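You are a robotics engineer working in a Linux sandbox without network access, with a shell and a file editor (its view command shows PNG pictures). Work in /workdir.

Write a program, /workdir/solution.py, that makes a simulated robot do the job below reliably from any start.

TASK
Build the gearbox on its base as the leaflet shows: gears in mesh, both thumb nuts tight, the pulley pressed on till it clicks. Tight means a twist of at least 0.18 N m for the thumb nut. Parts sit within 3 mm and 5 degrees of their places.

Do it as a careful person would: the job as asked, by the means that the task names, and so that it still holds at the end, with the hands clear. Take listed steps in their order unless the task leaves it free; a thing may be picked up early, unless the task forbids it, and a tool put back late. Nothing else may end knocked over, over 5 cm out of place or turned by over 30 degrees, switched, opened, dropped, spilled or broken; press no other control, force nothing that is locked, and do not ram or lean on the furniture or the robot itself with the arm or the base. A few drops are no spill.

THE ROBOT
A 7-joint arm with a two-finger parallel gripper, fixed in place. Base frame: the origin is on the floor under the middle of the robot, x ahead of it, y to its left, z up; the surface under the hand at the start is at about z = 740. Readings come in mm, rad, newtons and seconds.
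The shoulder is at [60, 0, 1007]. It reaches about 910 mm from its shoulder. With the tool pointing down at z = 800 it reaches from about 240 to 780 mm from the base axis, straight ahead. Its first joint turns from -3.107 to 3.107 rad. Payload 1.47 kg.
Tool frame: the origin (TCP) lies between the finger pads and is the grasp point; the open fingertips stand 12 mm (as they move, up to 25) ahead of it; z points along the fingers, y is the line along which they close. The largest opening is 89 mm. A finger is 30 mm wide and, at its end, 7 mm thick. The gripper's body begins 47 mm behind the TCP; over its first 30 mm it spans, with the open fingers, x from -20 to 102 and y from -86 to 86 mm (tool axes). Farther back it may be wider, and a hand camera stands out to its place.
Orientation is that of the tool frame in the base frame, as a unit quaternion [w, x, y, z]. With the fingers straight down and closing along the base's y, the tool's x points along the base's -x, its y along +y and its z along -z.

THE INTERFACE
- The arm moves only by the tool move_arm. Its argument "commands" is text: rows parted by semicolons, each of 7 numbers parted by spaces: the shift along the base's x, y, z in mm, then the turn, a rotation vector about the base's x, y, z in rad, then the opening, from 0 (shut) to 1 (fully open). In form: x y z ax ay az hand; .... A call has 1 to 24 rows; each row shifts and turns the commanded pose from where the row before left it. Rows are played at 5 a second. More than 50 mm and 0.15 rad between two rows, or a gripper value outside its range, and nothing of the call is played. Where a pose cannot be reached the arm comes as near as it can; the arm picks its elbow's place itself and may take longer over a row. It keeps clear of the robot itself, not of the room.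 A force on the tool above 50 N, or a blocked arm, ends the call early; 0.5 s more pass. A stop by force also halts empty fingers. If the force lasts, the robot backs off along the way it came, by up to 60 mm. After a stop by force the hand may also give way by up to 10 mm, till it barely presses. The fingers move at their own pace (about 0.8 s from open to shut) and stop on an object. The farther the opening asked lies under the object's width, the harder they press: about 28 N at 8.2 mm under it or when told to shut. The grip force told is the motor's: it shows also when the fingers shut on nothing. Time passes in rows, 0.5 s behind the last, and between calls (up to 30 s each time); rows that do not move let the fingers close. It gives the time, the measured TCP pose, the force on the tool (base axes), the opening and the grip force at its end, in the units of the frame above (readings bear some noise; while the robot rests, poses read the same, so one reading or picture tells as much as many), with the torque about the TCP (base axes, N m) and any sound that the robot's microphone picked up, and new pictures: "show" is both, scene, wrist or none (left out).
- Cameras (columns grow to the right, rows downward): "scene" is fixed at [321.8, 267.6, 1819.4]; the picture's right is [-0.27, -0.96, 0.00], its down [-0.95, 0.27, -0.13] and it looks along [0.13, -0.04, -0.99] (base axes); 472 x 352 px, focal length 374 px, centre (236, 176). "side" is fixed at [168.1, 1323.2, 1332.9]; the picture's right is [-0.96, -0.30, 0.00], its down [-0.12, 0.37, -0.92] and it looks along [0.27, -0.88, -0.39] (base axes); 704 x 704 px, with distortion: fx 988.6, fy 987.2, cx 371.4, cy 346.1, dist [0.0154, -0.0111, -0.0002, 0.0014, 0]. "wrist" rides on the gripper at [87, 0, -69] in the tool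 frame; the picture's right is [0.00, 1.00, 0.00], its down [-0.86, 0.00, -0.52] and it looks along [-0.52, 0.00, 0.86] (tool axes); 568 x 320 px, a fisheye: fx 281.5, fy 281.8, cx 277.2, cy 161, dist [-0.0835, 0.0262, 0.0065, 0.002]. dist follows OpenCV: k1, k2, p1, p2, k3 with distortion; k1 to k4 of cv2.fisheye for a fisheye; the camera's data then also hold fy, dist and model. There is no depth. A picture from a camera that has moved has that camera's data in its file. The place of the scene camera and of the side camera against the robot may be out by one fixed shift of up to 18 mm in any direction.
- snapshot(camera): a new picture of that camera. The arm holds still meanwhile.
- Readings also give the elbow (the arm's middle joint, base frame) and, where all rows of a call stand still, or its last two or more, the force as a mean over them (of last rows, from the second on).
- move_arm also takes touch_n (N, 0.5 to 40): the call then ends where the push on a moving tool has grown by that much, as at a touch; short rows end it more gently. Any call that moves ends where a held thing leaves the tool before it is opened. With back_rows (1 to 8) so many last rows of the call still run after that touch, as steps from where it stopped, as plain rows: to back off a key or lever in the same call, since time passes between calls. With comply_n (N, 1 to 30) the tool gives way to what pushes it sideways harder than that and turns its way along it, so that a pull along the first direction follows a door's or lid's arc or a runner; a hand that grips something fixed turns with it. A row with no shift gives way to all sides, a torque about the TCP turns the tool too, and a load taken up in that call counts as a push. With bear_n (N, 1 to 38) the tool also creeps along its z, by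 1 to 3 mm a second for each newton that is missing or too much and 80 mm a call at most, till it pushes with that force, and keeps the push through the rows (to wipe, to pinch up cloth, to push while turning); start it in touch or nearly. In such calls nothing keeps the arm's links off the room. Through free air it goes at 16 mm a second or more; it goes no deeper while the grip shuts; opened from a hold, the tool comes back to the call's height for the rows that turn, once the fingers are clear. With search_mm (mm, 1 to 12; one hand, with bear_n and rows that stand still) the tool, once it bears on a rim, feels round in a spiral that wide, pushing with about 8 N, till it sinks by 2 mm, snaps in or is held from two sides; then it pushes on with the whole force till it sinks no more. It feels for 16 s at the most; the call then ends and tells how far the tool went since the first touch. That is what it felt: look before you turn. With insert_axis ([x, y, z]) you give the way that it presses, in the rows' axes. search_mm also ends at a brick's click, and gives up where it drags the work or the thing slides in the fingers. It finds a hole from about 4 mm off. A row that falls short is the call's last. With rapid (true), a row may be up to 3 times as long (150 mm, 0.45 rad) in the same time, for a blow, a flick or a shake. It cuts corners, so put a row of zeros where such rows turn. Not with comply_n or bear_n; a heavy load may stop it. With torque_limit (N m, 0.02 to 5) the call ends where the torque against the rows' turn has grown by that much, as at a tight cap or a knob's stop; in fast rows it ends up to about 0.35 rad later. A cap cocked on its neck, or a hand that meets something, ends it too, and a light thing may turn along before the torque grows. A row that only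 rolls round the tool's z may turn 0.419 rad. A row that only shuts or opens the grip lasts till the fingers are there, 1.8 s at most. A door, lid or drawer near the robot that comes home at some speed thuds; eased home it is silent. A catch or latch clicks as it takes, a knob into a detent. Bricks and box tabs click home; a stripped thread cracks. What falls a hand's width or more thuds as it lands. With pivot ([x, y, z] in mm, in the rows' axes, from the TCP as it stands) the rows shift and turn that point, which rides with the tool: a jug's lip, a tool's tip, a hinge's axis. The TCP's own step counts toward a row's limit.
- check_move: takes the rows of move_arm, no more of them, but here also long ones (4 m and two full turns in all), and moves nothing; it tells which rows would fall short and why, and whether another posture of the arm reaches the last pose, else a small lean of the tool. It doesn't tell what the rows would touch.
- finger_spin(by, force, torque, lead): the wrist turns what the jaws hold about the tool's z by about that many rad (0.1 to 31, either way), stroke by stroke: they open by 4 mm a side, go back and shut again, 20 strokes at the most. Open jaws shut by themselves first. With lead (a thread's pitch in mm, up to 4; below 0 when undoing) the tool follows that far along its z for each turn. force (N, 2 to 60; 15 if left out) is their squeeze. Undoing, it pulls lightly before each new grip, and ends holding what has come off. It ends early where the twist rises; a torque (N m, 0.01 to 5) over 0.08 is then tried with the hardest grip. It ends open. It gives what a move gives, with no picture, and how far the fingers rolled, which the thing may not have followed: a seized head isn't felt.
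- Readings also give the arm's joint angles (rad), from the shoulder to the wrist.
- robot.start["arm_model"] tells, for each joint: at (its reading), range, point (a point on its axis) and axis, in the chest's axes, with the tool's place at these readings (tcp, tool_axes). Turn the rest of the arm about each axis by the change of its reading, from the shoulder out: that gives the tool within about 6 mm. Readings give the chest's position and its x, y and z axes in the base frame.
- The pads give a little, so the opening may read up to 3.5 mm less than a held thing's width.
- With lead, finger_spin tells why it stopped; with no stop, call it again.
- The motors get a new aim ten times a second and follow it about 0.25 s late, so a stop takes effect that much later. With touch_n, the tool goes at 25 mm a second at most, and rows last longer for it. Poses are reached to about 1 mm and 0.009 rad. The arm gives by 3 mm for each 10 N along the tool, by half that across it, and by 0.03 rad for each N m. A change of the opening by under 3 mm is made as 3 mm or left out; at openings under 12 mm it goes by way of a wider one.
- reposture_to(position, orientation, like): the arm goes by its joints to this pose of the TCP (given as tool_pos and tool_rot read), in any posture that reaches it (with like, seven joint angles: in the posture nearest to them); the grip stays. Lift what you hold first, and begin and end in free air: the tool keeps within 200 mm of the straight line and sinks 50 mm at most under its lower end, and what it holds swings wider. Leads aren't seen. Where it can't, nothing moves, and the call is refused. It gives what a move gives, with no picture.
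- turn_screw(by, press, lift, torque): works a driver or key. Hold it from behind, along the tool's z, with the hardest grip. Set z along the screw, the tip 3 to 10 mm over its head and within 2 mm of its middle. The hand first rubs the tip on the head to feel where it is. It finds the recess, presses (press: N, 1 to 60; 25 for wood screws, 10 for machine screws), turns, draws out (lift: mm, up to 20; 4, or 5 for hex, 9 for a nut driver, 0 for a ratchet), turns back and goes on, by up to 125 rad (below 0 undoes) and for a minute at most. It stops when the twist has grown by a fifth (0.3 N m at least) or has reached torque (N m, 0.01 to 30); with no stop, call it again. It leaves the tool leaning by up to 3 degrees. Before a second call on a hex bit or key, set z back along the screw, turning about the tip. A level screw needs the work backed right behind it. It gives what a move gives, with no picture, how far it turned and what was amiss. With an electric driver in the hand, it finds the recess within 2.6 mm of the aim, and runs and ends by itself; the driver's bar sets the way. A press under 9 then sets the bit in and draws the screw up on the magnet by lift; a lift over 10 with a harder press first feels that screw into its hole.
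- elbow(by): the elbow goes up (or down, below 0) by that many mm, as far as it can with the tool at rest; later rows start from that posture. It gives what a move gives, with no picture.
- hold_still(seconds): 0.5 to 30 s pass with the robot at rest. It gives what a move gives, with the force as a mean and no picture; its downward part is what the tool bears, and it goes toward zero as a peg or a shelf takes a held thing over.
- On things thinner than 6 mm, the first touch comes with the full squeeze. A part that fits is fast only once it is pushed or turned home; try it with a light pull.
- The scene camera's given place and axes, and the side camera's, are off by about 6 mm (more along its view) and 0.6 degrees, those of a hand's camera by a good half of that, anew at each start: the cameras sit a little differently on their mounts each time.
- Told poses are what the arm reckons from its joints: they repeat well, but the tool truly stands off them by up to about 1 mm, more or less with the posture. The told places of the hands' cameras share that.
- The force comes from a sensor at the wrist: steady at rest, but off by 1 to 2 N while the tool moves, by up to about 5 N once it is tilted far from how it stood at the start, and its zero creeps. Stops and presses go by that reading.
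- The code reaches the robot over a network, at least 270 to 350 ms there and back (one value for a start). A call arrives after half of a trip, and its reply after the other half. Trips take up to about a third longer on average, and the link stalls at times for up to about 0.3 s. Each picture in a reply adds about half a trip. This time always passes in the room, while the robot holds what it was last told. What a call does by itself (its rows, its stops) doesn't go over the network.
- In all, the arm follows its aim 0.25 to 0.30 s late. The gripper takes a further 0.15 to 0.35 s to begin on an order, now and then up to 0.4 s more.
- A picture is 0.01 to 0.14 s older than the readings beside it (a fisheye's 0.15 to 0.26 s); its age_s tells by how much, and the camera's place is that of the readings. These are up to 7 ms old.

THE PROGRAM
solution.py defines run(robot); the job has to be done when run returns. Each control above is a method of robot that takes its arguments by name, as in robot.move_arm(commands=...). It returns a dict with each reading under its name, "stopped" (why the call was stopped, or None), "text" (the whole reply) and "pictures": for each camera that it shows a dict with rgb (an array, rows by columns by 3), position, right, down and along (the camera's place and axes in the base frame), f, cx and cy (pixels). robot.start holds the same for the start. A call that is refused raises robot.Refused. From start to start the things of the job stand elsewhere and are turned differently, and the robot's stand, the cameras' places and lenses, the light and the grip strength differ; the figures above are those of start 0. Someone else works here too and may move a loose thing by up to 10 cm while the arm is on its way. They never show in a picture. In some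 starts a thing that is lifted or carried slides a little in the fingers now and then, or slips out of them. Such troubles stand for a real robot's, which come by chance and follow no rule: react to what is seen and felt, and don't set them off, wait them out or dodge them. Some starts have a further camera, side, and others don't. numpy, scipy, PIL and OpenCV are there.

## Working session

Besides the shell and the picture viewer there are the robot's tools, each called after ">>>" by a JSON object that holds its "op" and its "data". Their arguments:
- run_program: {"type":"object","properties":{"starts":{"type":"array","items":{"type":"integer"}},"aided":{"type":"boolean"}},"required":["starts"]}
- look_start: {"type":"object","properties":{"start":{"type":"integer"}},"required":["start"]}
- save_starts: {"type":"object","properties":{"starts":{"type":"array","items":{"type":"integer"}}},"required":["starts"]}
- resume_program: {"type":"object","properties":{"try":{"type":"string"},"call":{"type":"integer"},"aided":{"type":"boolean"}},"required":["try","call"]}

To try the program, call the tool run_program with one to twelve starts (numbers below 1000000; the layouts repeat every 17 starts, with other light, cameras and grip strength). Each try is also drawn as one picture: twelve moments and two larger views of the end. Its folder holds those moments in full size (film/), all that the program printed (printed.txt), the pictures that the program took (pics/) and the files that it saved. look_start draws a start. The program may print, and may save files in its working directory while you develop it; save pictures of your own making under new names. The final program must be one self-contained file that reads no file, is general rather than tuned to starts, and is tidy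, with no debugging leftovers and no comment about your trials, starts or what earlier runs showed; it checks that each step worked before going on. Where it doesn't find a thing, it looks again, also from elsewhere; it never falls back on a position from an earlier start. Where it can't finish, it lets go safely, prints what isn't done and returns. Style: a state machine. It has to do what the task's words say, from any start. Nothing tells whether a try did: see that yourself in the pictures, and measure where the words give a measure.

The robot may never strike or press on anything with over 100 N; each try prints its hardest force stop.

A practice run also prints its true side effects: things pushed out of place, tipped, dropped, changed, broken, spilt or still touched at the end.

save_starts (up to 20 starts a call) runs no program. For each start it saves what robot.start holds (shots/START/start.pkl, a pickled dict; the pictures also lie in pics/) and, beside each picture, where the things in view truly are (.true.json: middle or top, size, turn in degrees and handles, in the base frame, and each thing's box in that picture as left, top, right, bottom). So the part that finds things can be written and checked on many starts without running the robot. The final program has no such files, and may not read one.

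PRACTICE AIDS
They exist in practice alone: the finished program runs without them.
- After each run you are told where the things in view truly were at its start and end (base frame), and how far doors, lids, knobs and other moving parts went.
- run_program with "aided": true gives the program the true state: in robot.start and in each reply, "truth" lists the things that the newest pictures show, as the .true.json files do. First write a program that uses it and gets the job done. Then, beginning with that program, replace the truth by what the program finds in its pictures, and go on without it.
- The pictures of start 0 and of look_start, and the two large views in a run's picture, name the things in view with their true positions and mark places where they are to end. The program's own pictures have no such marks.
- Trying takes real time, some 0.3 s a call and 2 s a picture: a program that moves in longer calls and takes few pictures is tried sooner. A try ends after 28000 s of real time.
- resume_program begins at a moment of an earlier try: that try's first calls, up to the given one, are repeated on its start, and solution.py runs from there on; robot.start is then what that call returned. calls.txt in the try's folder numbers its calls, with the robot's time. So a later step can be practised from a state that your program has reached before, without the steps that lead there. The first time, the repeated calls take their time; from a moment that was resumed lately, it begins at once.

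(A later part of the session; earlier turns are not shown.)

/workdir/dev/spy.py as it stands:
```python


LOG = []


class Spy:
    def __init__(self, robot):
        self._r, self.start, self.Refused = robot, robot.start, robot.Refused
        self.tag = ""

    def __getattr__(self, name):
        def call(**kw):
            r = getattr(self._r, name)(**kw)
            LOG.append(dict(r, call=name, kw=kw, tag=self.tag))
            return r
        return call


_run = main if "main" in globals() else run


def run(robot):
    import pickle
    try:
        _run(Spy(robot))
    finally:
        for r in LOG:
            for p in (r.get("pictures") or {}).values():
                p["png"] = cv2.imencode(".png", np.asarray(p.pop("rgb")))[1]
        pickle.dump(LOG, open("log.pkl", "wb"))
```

```bash
cd /workdir && ls && ls bak && cat dev/build.sh && wc -l src/* && free -m
```

```text
bak
dev
pics
runs
shots
solution.py
src
start0
view
src_a
src_b
src_c
src_d
src_e
src_f
src_g
src_h
src_i
src_j
src_k
#!/bin/bash
# build.sh final | [dev files]
cd /workdir
if [ "$1" == final ]; then cat src/p*.py > solution.py; else cat src/p*.py "$@" dev/spy.py > solution.py; fi
python3 -c "import ast;ast.parse(open('/workdir/solution.py').read())" && wc -l solution.py
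date
   326 src/p1_geometry.py
   224 src/p2_shapes.py
   452 src/p3_vision.py
   152 src/p4_bench.py
   141 src/p5_arm.py
   221 src/p6_plan.py
   588 src/p7_build.py
  2104 total
               total        used        free      shared  buff/cache   available
Mem:            3984         355        2855          13        1017        3628
Swap:              0           0           0
```

```bash
cd /workdir && cp -r src bak/src_l && cat src/p7_build.py
```

```text
# ---------------------------------------------------------------- the state machine

OVERVIEWS = ((470, 50), (450, -200), (430, 280))
CALIBRATION_POSES = ((0, -60, 100, 90, 35), (-10, -25, 95, 125, 0), (25, 10, 115, 65, -15), (-10, 0, 95, 0, 0),
                     (25, -10, 115, -65, -15), (-10, 25, 95, -115, 0), (0, 60, 100, -90, 35))  # from the base; heading, pitch
SURVEY_SHIFTS = ((0, 0, 0), (30, 35, 0), (-15, -35, 0))
CLEAR_Z = TABLE_Z + 108  # above every part
TIGHT, THREAD_PITCH = 0.18, 1.25
MAX_ATTEMPTS = MAX_HOPS = 14
HOPS = sorted((1.7 * vec(i + j / 2, 0.87 * j, 0) for i, j in grid(range(-6, 7), range(-6, 7))), key=lambda hop: norm(hop * (1, 2, 0)))


class State(Enum):
    CALIBRATE = auto()
    SURVEY = auto()
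    SEARCH = auto()
    CHOOSE = auto()
    REVIEW = auto()
    MEASURE = auto()
    APPROACH = auto()
    GRASP = auto()
    CARRY = auto()
    SET_DOWN = auto()
    ALIGN = auto()
    INSERT = auto()
    HOP = auto()
    MESH = auto()
    RELEASE = auto()
    VERIFY = auto()
    INSPECT = auto()
    SPIN = auto()
    TIGHTEN = auto()
    PRESS = auto()
    ADVANCE = auto()
    RECOVER = auto()
    FINISH = auto()
    END = auto()


class Builder:
    """Each state is a method of the same name that does its work and names the next state."""

    def __init__(self, robot):
        self.robot, self.arm = robot, Arm(robot)
        self.todo, self.flaws = list(STEPS), []
        self.bench = self.terrain = self.wood = None
        self.plan = self.grip = self.place = self.last_seen = self.mate_phase = None
        self.views, self.snags = [], []
        self.attempts = self.surveys = self.regrips = self.hops = 0
        self.offset, self.turn, self.lift, self.tare = ORIGIN, 0.0, 0.0, ORIGIN
        self.felt_seated, self.disturbed, self.spun = False, False, 0.0

    def run(self):
        state, troubles = State.CALIBRATE, 0
        while state is not State.END:
            try:
                state = getattr(self, state.name.lower())()
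            except Dropped:
                state = State.RECOVER
            except (Bumped, self.robot.Refused):
                troubles += 1
                state = State.RECOVER if troubles < MAX_ATTEMPTS else State.FINISH
        undone = self.flaws + [f"{step.kind.name} not fitted" for step in self.todo]
        print("Not done: " + ", ".join(undone) if undone else "The gearbox is built.")

    @property
    def step(self):
        return self.todo[0]

    @property
    def kinds_due(self):
        return [step.kind for step in self.todo]

    @property
    def kind(self):
        return self.plan.part.kind

    def seat_at(self, height):
        return self.bench.base @ Frame(vec(0, self.step.y, height))

    def schedule(self, steps):
        self.todo = [step for step in STEPS if step in steps]
        self.bench.gearbox.done = [step for step in STEPS if step not in steps]

    def retry(self, state):
        self.attempts += 1
        return state if self.attempts <= MAX_ATTEMPTS else State.FINISH

    # ------------------------------------------------------------ getting about and looking

    def travel(self, goal, then=(), **options):
        """Goes to the goal over everything in between, a held part no higher than it has to be."""
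        cloud = [BODY, finger_points(round(self.arm.opening))] + ([self.grip.held.out(self.kind.skin)] if self.grip else [])
        all_known = len(self.bench.loose) + 1 >= len(self.todo)
        floor = TABLE_Z if self.grip and all_known else CLEAR_Z
        return self.arm.move(*way_over(self.terrain, self.arm, goal, np.vstack(cloud), floor), *then, step=32, **options)

    def untwist(self, leeway=0.0):
        """The elbow wanders as the arm goes about; it is brought back before a joint runs out."""
        if self.arm.is_twisted(leeway):
            self.travel(Frame(vec(*OVERVIEWS[0], TABLE_Z + 220), tool_axes(0, 25 * DEG)))
            self.arm.straighten()

    def view(self):
        return name_colours(self.arm.view(), self.wood)

    def look_down(self, spots, heading=None):
        views = []
        for spot in spots:
            self.untwist(leeway=1.1)
            self.travel(viewpoint(self.terrain, spot, self.arm.heading if heading is None else heading), look=True)
            views.append(self.view())
        return views

    def back_off(self, look=False):
        """Rises straight up with the fingers as they are, and opens them once they are clear."""
        arm = self.arm
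        arm.move(arm.aim.moved(UP * max(10, CLEAR_Z - arm.pose.out(finger_points(round(arm.opening)))[:, 2].min())), step=15)
        arm.move(grip=FULL_OPENING, look=look)

    def let_go(self, opening):
        self.grip = self.arm.load_width = None
        self.arm.move(grip=opening)

    def refit_base(self, views, guess=None):
        """Follows the base, which is not fixed to the bench, and tells how well it fits."""
        bench = self.bench
        near = fit_pose(bench.gearbox, bench.base, views, SLIDING, FROM_NEAR)
        far = fit_pose(bench.gearbox, guess or bench.base, views, SLIDING, FROM_AFAR)
        base, score = far if far[1] > 1.15 * near[1] else near
        if score > (SURE if guess else LIKELY):
            bench.base = base
        return score

    def look_at_gearbox(self, spots):
        """Views from over these spots; a base that they show elsewhere is sought from over both its ends."""
        views = self.look_down(spots)
        if self.refit_base(views) < 0.71:
            wider = views + self.look_down(self.bench.base.out([90 * Y, -90 * Y]))
            self.refit_base(wider, find_base(wider))
        return views

    # ------------------------------------------------------------ finding things

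    def calibrate(self):
        """Finds the base, then the camera's true seat on the hand, then the deck's height by touch."""
        arm = self.arm
        for x, y in OVERVIEWS:
            arm.move(Frame(vec(x, y, TABLE_Z + 280), tool_axes(0, 25 * DEG)), grip=FULL_OPENING)
            arm.straighten()
            arm.move(look=True)
            self.wood = wood_colour([arm.view()])
            base = find_base([self.view()])
            if base is None:
                continue
            views = []
            for *offset, heading, pitch in CALIBRATION_POSES[::arm.easy_turn()]:
                arm.move(Frame(base.p + offset, tool_axes(heading * DEG, pitch * DEG)), look=True)
                views.append(arm.view())
            base, mount, score = calibrate(views, base)
            if score > 0.4:
                error = self.touch_deck(base)
                arm.mount = mount.moved(-UP * error)
                arm.height_error += base.p[2] + error - DECK_Z
                arm.adopt(arm.reply)
                self.bench = Bench(Frame(vec(*base.p[:2], DECK_Z), rot(UP * base.yaw)))
                self.terrain = self.bench.terrain()
                return State.SURVEY
        return State.FINISH

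    def touch_deck(self, base):
        """How much higher the fingertips find the deck than the camera did."""
        arm = self.arm
        touch = Frame(base.p + UP * tip_reach(32), tool_axes(base.yaw - math.pi / 2))
        arm.move(touch.moved(UP * 80), touch.moved(UP * 5), grip=32)
        arm.move(touch.moved(UP * -4), step=0.6, touch_n=3)
        error = np.clip(arm.pose.p[2] - touch.p[2], -2, 2)
        self.back_off()
        return error

    def survey(self):
        """Looks over the whole bench, each time from somewhat different places and for fainter signs."""
        self.surveys += 1
        if self.surveys > len(SURVEY_SHIFTS):
            return State.FINISH
        rows = [(-115, y, 0) for y in range(-400, 401, 100)] + [(45, y, 0) for y in range(350, -351, -100)]
        views = self.look_down(self.bench.base.p + rows + SURVEY_SHIFTS[self.surveys - 1], math.pi / 2)
        if not self.bench.boards:
            self.bench.chart(views)
        self.bench.take_stock(views, self.kinds_due, self.bench.base.p, 330, 560, LIKELY - 0.04 * (self.surveys - 1))
        self.terrain = self.bench.terrain()
        return State.CHOOSE

    def search(self):
        """Looks around the place where a part was last seen."""
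        self.terrain = self.bench.terrain()
        spots = self.last_seen + 80 * compass(np.arange(5) * 0.4 * math.pi + self.attempts)
        at_gearbox = self.bench.over_base(self.last_seen, 40)
        views = self.look_at_gearbox(spots) if at_gearbox else self.look_down(spots)
        self.disturbed |= at_gearbox
        self.bench.take_stock(views, self.kinds_due, self.last_seen, 150, 150, PROBABLE)
        self.terrain = self.bench.terrain()
        still_missing = {self.kind, self.step.kind} & set(self.bench.missing(self.kinds_due))
        return State.SURVEY if still_missing and self.surveys < len(SURVEY_SHIFTS) else State.CHOOSE

    # ------------------------------------------------------------ picking a part up

    def goals(self, part):
        """Where the part may go: to its seat if it is due, else to a spot on the bench."""
        step, seats = self.step, []
        if part.kind is step.kind:
            drop = max(0.5, min((step.mouth, *step.ledges)) - step.seat - 4.5)
            seats = both_ways(part.kind, Goal(self.seat_at(step.seat), 25 * DEG, drop=drop, final=True))
        return seats + resting_goals(part.kind, self.bench.roomy_spots(self.terrain), self.terrain, 1 + min(self.regrips, 3) / 2)

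    def plan_for(self, part):
        """A spacer that has rolled against something may have to be taken askew."""
        goals, terrain = self.goals(part), self.bench.terrain(without=part)
        turns = (0, 15, -15, 30, -30, 42, -42) if part.kind in (WIDE_SPACER, NARROW_SPACER) else (0,)
        return next(filter(None, (plan_transfer(part, goals, terrain, self.snags, turn * DEG) for turn in turns)), None)

    def best_plan(self):
        """The handiest of the parts that lie on the gearbox, else of those that are due, else of their neighbours."""
        bench = self.bench
        for wanted in filter(None, (bench.strays, [part for part in bench.loose if part.kind is self.step.kind])):
            neighbours = sorted((part for part in bench.loose if part not in wanted), key=lambda part: norm(part.skin - wanted[0].centre).min())
            for parts in [wanted] + [[part] for part in neighbours[:3] if norm(part.skin - wanted[0].centre).min() < 80]:
                plans = list(filter(None, (self.plan_for(part) for part in parts if not bench.is_covered(part))))
                if plans:
                    return min(plans, key=lambda plan: plan.cost - 2 * plan.part.score)
        return None

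    def choose(self):
        self.terrain = self.bench.terrain()
        self.untwist()
        plan = self.best_plan()
        if plan is None:
            return State.SURVEY
        self.plan = plan
        return self.retry(State.REVIEW if self.step.mate or self.attempts or self.disturbed else State.MEASURE)

    def review(self):
        """Notes where the base stands, how the teeth stand that the next gear has to mesh with, and whether a step has come undone."""
        bench, mate = self.bench, next((step for step in STEPS if step.kind is self.step.mate), None)
        views = self.look_at_gearbox(bench.base.out(grid((-12, 12), [mate.y if mate else MIDDLE], [0])))
        if mate:
            self.mate_phase = tooth_phase([band for band in mate.kind.bands if band.teeth][-1], bench.base @ mate.pose, views)
        if self.disturbed and not bench.strays:
            self.disturbed = self.felt_seated = False
            if lost := bench.lost_step(views):
                self.schedule(self.todo + [lost])
                return State.INSPECT
        return State.MEASURE

    def measure(self):
        """Looks at the part from above, on each attempt from other sides: it may have been moved."""
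        part, heading = self.plan.part, heading_of(self.plan.pick.tool)
        sides = [-45 * Y, 45 * Y] + [85 * X] * (part.pose.tilt > 0.01)
        self.last_seen = part.centre
        self.views = self.look_down(Frame(part.centre, rot(UP * (heading + self.attempts - 1))).out(sides), heading)
        self.bench.loose.remove(part)
        self.bench.hide_lookalikes(self.views, [part.kind])
        self.bench.hide_foreground(self.views, part)
        part = find_again(part, self.views)
        if part is None:
            return State.SEARCH
        if self.is_seated(part):
            return self.after_seating(part)
        self.bench.loose.append(part)
        plan = self.plan_for(part)
        self.plan = plan or self.plan
        return State.APPROACH if plan else State.CHOOSE

    def approach(self):
        """Comes close, ready to grip, and measures the part once more."""
        part, pick = self.plan.part, self.plan.pick
        self.terrain = self.bench.terrain()
        hover = pick.tool.moved(-pick.tool.axis * (tip_reach(pick.opening) + 14 - pick.tool.into(part.skin)[:, 2].min()))
        hover = hover.moved(UP * max(0, -headroom(self.terrain, hover.p, hover.R, pick.opening, 1)))
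        self.travel(hover.moved(UP * max(0, CLEAR_Z + 35 - hover.p[2])), [hover], grip=pick.opening, look=True)
        view = self.view()
        self.bench.hide_foreground([view], part)
        closer = best_of(refine(part.kind, part.pose, self.views + [view], blurs) for blurs in (FROM_NEAR, FROM_AFAR))
        if closer.score < 0.7 * part.score or norm(closer.centre - part.centre) > 4:
            self.snags.append(pick.tool)
            self.back_off()
            return self.retry(State.MEASURE)
        shift = Frame(closer.centre, swing(part.pose.axis, closer.pose.axis * np.sign(closer.pose.axis @ part.pose.axis)))
        pick.tool = (closer.pose @ part.pose.inverse() if part.kind is PLATE else shift @ Frame(-part.centre)) @ pick.tool
        return State.GRASP

    def grasp(self):
        arm, plan = self.arm, self.plan
        tool, self.tare = plan.pick.tool, arm.force
        self.bench.loose.remove(plan.part)
        lined_up = tool.moved(tool.axis * tool.into(arm.aim.p)[2])
        if not arm.move(lined_up, tool.moved(-tool.axis * 4), tool.moved(-tool.axis * 2), tool, touch_n=4):
            arm.move(tool, step=1, touch_n=3)
        if norm(arm.pose.p - tool.p) < 2.5:
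            arm.move(grip=0)
            held = plan.grip.held.moved(arm.pose.into(tool.p) * (1, 0, 1))
            if abs(arm.opening - plan.grip.width) < 2.5 and self.lift_free(Grip(held, plan.grip.width)):
                return State.CARRY
            self.let_go(plan.pick.opening)
        self.snags.append(tool)
        self.back_off()
        return State.SEARCH

    def lift_free(self, grip):
        """Lifts the gripped part a little; one that holds fast is put back."""
        arm = self.arm
        start, raised = arm.aim, arm.aim.moved(UP * 16)
        self.grip, self.hops, arm.load_width = grip, 0, arm.opening
        self.terrain = self.bench.terrain()
        for pull in (7, 9):
            arrived = arm.move(raised, step=8, touch_n=pull)
            if arm.force[2] < self.tare[2] - 5.5:
                arm.move(start, step=4)
                return False
            if arrived:
                break
        return True

    def carry(self):
        """Brings the part over its seat or, if the grip does not allow that, over a free spot."""
        self.place = best_place(self.kind, self.grip, self.goals(self.plan.part), self.terrain)
        if self.place is None:
            return State.RECOVER
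        load, final = (self.place.tool @ self.grip.held).out(self.kind.skin), self.place.goal.final
        height = max(-self.terrain.gaps(load, 1).min(), self.step.mouth - self.step.seat if final else self.place.drop)
        self.travel(self.place.tool.moved(UP * (height + 12)), look=final)
        return State.ALIGN if final else State.SET_DOWN

    def set_down(self):
        arm, place = self.arm, self.place
        arm.move(place.tool.moved(UP * -4), step=1.5, touch_n=3)
        pose = arm.pose @ self.grip.held
        self.let_go(place.opening + 4)
        self.back_off()
        self.bench.loose.append(Part(self.kind, pose, LIKELY))
        self.regrips += 1
        return State.CHOOSE

    # ------------------------------------------------------------ putting it in

    def align(self):
        """Looks whether the part has slid down in the fingers, and where the base now stands."""
        view, kind = self.view(), self.kind
        expected, sag = view.tool @ self.grip.held, -unit(UP + view.tool.R @ self.plan.pick.tool.R[2])
        fits = [fit_part(kind, expected.moved(slide * sag), [view], freedoms([5 * sag, view.tool.R[:, 1]])) for slide in (0, 3, 6, 9)]
        seen = best_of(fits) if best_of(fits).score > max(0.3, 1.25 * fits[0].score) else fits[0]
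        slide = (seen.centre - expected.out(kind.middle)) @ sag
        if slide > 1.5:
            self.grip.held = view.tool.inverse() @ expected.moved(slide * sag)
        self.offset, self.turn, self.lift, self.tare = ORIGIN, 0.0, 0.0, self.arm.force
        if self.step.mate:
            phase = tooth_phase(kind.bands[0], seen.pose, [view]) + wrap(heading_of(self.place.tool) - heading_of(view.tool))
            towards, teeth = self.bench.base.yaw - math.pi / 2, kind.bands[0].teeth
            self.turn = wrap(math.pi - 12 * (self.mate_phase - towards) - teeth * (phase - towards - math.pi)) / teeth
        view.hide(seen.solids, grow=4)
        self.refit_base([view])
        if kind is PLATE:
            self.turn = wrap(self.bench.base.yaw - (self.place.tool @ self.grip.held).yaw, math.pi)
        return State.INSERT

    def tool_at(self, height):
        """The tool pose that has the part upright over its seat, with its foot at this height."""
        load = self.place.tool @ self.grip.held
        upright = swing(load.axis, self.place.goal.pose.axis) @ load.R
        middle = self.seat_at(height).out(self.kind.middle) + self.offset
        return Frame(middle, rot(UP * self.turn) @ upright) @ Frame(-self.kind.middle) @ self.grip.held.inverse()

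    def height(self):
        return self.arm.pose.p[2] - self.tool_at(0).p[2]

    def lower(self, goal, push):
        """Lifts the part if it has caught, then lowers it till it is stopped, slowly wherever it may catch."""
        heights, catches = [self.height() + self.lift] * 2, vec(self.step.mouth, self.step.seat, *self.step.ledges)
        while heights[-1] > goal:
            heights.append(max(goal, heights[-1] - np.clip(abs(catches - heights[-1]).min() - 2, 0.7, 40)))
        self.arm.move(self.arm.aim.moved(UP * self.lift), *map(self.tool_at, heights), touch_n=push)
        self.lift = 0.0
        return heights[0] - self.height()

    def insert(self):
        """Lowers the part onto its seat, giving way to what pushes it sideways."""
        step = self.step
        goal = step.seat + self.place.drop
        for push in (3, 4, 5, 7, 9):
            progress = self.lower(goal - 0.3, push)
            height, sideways = self.height(), (self.arm.force - self.tare) * (1, 1, 0)
            self.felt_seated = height < goal + 1.5
            if self.felt_seated:
                return State.RELEASE
            if any(abs(height - ledge) < 1.5 for ledge in step.ledges):
                return State.MESH
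            if norm(sideways) < 1 and progress < 0.5 and (height > step.mouth - 1 or push > 4):
                break
            self.offset = self.offset + 0.15 * sideways
        if height < min((step.mouth, *step.ledges)) - 2 and height < max(goal + 5, step.mouth - 10 - self.hops):
            return State.RELEASE
        return State.MESH if step.ledges and height < step.mouth - 10 else State.HOP

    def hop(self):
        """The part has met a rim: tries again a little to the side, but only a few times if no rim should be at that height."""
        self.hops += 1
        self.offset, self.lift = rot(UP * self.arm.heading) @ HOPS[self.hops], 3.0
        return State.INSERT if self.hops <= (MAX_HOPS if abs(self.height() - self.step.mouth) < 4 else 3) else State.RECOVER

    def mesh(self):
        """Turns a gear on: pressed lightly on the hexagon till its flats drop in, or lifted off the other gear's teeth."""
        self.hops += 1
        height, pitch = self.height(), 2 * math.pi / self.kind.bands[0].teeth
        if self.kind is OUTPUT_GEAR and self.hops % 4:
            first = self.turn + pitch * round(2.5 - self.turn / pitch)
            poses = [self.tool_at(height + 3)]
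            for self.turn, rise in [(first, 3)] + [(first - pitch * n / 4, -0.9) for n in range(21)]:
                poses.append(self.tool_at(height + rise))
            self.arm.move(*poses)
        else:
            self.turn, self.lift = self.turn + 0.38 * pitch * (1 if self.turn < 2 * pitch else -9.5), 1.2
        return State.INSERT if self.hops <= MAX_HOPS else State.RECOVER

    def release(self):
        self.let_go(self.place.opening)
        self.back_off(look=self.felt_seated)
        return State.VERIFY if self.felt_seated else State.INSPECT

    def fits_over_seat(self, views):
        step = self.step
        return [fit_part(step.kind, self.seat_at(height), views, RISING) for height in np.arange(step.home, step.mouth + 3, 3)]

    def verify(self):
        """Looks whether a part that was felt going in does sit at its seat."""
        fits = self.fits_over_seat([self.view()])
        seated, best = best_of(filter(self.is_seated, fits)), best_of(fits)
        if seated and seated.score > FAINT and (seated.score > 0.8 * best.score or norm(seated.centre - best.centre) < 2.5):
            return self.after_seating(seated)
        return State.INSPECT

    def inspect(self):
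        """Looks at the seat from three sides; a part that is cocked or caught higher up counts as loose again."""
        bench, seat = self.bench, self.seat_at(self.step.seat)
        self.terrain, self.last_seen = bench.terrain(), seat.p
        part = self.part_over_seat(self.look_at_gearbox(seat.out(70 * compass(vec(60, 180, 300) * DEG))))
        if self.is_seated(part) and part.score > (FAINT if self.felt_seated else LIKELY):
            return self.after_seating(part)
        if part.score < PROBABLE:
            return State.SEARCH
        bench.loose.append(part)
        return State.CHOOSE

    def part_over_seat(self, views):
        """The best account of what is at the seat; a shaft has to show beyond its bearing, whose rings look like a collar."""
        kind, fits = self.step.kind, self.fits_over_seat(views)
        guess = best_of(fits).pose
        fits += [refine(kind, guess.moved(UP * rise, 5 * DEG * lean), views, FROM_AFAR) for rise in (0, 7) for lean in (ORIGIN, X, -X, Y, -Y)]
        caught = None if kind is PLATE else fit_any_way(kind, guess.out(kind.heart), views, guess.p[2] - vec(0, 5))
        seated, best = best_of(filter(self.is_seated, fits)), best_of(fits + [caught])
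        part = seated if seated and seated.score > 0.82 * best.score else best
        if kind.is_shaft and is_rod(kind):
            for view in views:
                view.hide([self.seat_at(self.step.mouth).out(circle(BEARING.radius, 0)[0])], grow=1)
            part.score = fit_part(kind, part.pose, views, RISING).score
        return part

    def is_seated(self, part):
        x, y, z = self.seat_at(0).into(part.pose.p)
        return part.kind is self.step.kind and part.pose.tilt < 0.15 and math.hypot(x, y) < 3 and self.step.home - 3 < z < self.step.seat + 2.5

    def after_seating(self, part):
        if part.kind is NUT:
            return State.TIGHTEN if self.spun and self.bench.base.into(part.pose.p)[2] < self.step.home + 2.5 else State.SPIN
        return State.PRESS if part.kind is PULLEY and not self.has_clicked() else State.ADVANCE

    # ------------------------------------------------------------ driving it home

    def over_seat(self, tips, opening):
        """The tool straight down over this step's seat, with the fingertips at this height."""
        return Frame(self.seat_at(tips + tip_reach(opening)).p, tool_axes(self.bench.base.yaw + math.pi / 2))

    def reach_nut(self, sinking=0.0):
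        """Puts the open fingers around the nut, so high that they still pass over the bearing beside it after sinking that far."""
        around = self.over_seat(self.step.home + 8.5 + sinking, 28)
        if norm(self.arm.pose.p - around.p) > 10 or self.arm.opening > 40:
            self.travel(around.moved(UP * 25), grip=36)
        return self.arm.move(around, step=4, touch_n=5) or self.arm.move(around, step=1, touch_n=5)

    def spin(self):
        """Runs the nut down its thread; one that has bound too early is cocked and is run back first."""
        arm = self.arm
        if self.spun and self.reach_nut():
            arm.adopt(self.robot.finger_spin(by=-min(self.spun + math.pi, 31), force=28))
            arm.move(grip=36)
        self.spun = 0.0
        while self.spun < 20 * math.pi and self.reach_nut(2 * THREAD_PITCH):
            arm.adopt(self.robot.finger_spin(by=4 * math.pi, force=25, torque=0.25, lead=THREAD_PITCH))
            self.spun += max(arm.reply["fingers rolled"], 1.0)
            if arm.reply["stopped"]:
                break
        self.back_off(look=True)
        return self.retry(State.VERIFY)

    def tighten(self):
        """Twists the nut with the hardest grip till the fingers slip, and reads the twist that it has taken."""
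        arm, twists, self.spun = self.arm, [0.0, 0.0], 0.0
        while len(twists) < 30 and twists[-2] < TIGHT + 0.015 and self.reach_nut():
            zero = arm.twist
            arm.move(grip=0)
            for angle in [90] + [4] * 9:
                arm.move(arm.aim.moved(turn=UP * -angle * DEG))
                twists = sorted(twists + [arm.twist - zero])
                if twists[-2] > TIGHT + 0.03:
                    break
            arm.move(grip=36)
        self.back_off()
        if twists[-2] < TIGHT and self.attempts < 6:
            return self.retry(State.VERIFY)
        if twists[-2] < TIGHT:
            self.flaws.append(f"thumb nut twisted with {twists[-2]:.2f} N m only")
        return State.ADVANCE

    def press(self):
        """Presses the pulley down with the fingertips on both sides of the shaft till it clicks."""
        arm = self.arm
        on_top = self.over_seat(self.step.seat + PULLEY.height, 14)
        self.travel(on_top.moved(UP * 15), grip=14)
        arm.move(on_top.moved(UP * -1), step=1.5, touch_n=3)
        for push in (14, 20, 26, 32, 38):
            if not self.has_clicked():
                arm.move(rest=8, bear_n=push)
        arm.resync()
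        self.back_off(look=True)
        return self.retry(State.VERIFY)

    def has_clicked(self):
        return any("snap" in sound or "click" in sound for sound in self.arm.sounds)

    def advance(self):
        self.schedule(self.todo[1:])
        self.attempts = self.surveys = self.regrips = 0
        self.snags, self.spun, self.arm.sounds = [], 0.0, []
        return State.CHOOSE if self.todo else State.FINISH

    # ------------------------------------------------------------ trouble and the end

    def recover(self):
        """Gets the hand empty and clear; a part that it still holds is laid on the bench."""
        arm, grip = self.arm, self.grip
        if self.plan is None:
            arm.move(arm.aim.moved(UP * max(1, TABLE_Z + 250 - arm.aim.p[2])))
            arm.straighten()
            return State.CALIBRATE
        if grip and arm.opening > arm.load_width - 3:
            self.place = best_place(self.kind, grip, [goal for goal in self.goals(self.plan.part) if not goal.final], self.terrain)
            self.place = self.place or self.plan.pick
            self.snags.append(self.plan.pick.tool)
            self.untwist(leeway=1.1)
            self.travel(self.place.tool.moved(UP * (self.place.drop + 20)))
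            return State.SET_DOWN
        self.last_seen, self.felt_seated = (arm.pose @ grip.held).out(self.kind.middle) if grip else arm.pose.p, False
        if grip:
            self.lower_if_caught()
        at_seat = self.kind is self.step.kind and norm((self.last_seen - self.seat_at(0).p)[:2]) < 10
        self.let_go(min(arm.opening + 8, FULL_OPENING))
        self.back_off()
        return State.INSPECT if at_seat else State.SEARCH

    def lower_if_caught(self):
        """A part that has slipped may still hang in the fingers by a thinner section; it is lowered till it touches."""
        arm = self.arm
        arm.load_width = None
        arm.move(grip=0)
        if arm.opening > 4:
            room = headroom(self.terrain, arm.aim.p, arm.aim.R, round(arm.opening) + 8, 2)
            arm.move(arm.aim.moved(UP * -max(room, 0)), step=4, touch_n=4)

    def finish(self):
        with contextlib.suppress(Bumped, self.robot.Refused):
            self.let_go(min(self.arm.opening + 8, FULL_OPENING))
            self.arm.move(self.arm.aim.moved(UP * 80))
        return State.END


def run(robot):
    Builder(robot).run()
```

```bash
cd /workdir && export OMP_NUM_THREADS=1 OPENBLAS_NUM_THREADS=1 && rm -f STOP PROBE && dev/build.sh final && python3 dev/names.py | grep -v "unused local" | head -20; grep -n "open(\|truth\|pickle\|print(" solution.py; df -h /workdir | tail -1; pgrep -af python | head
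```

```text
2104 solution.py
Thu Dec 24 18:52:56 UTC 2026
unused globals ['run']
unread attrs set() uncalled {'spin', 'hop', 'insert', 'tighten', 'finish', 'carry', 'release', 'recover', 'measure', 'advance', 'grasp', 'align', '__init__', 'press', 'search', 'review', '__matmul__', 'survey', 'verify', 'inspect', 'mesh', 'calibrate', 'set_down', 'choose', 'approach'}
1582:        print("Not done: " + ", ".join(undone) if undone else "The gearbox is built.")
/dev/vda        252G   13G   69G  16% /
```

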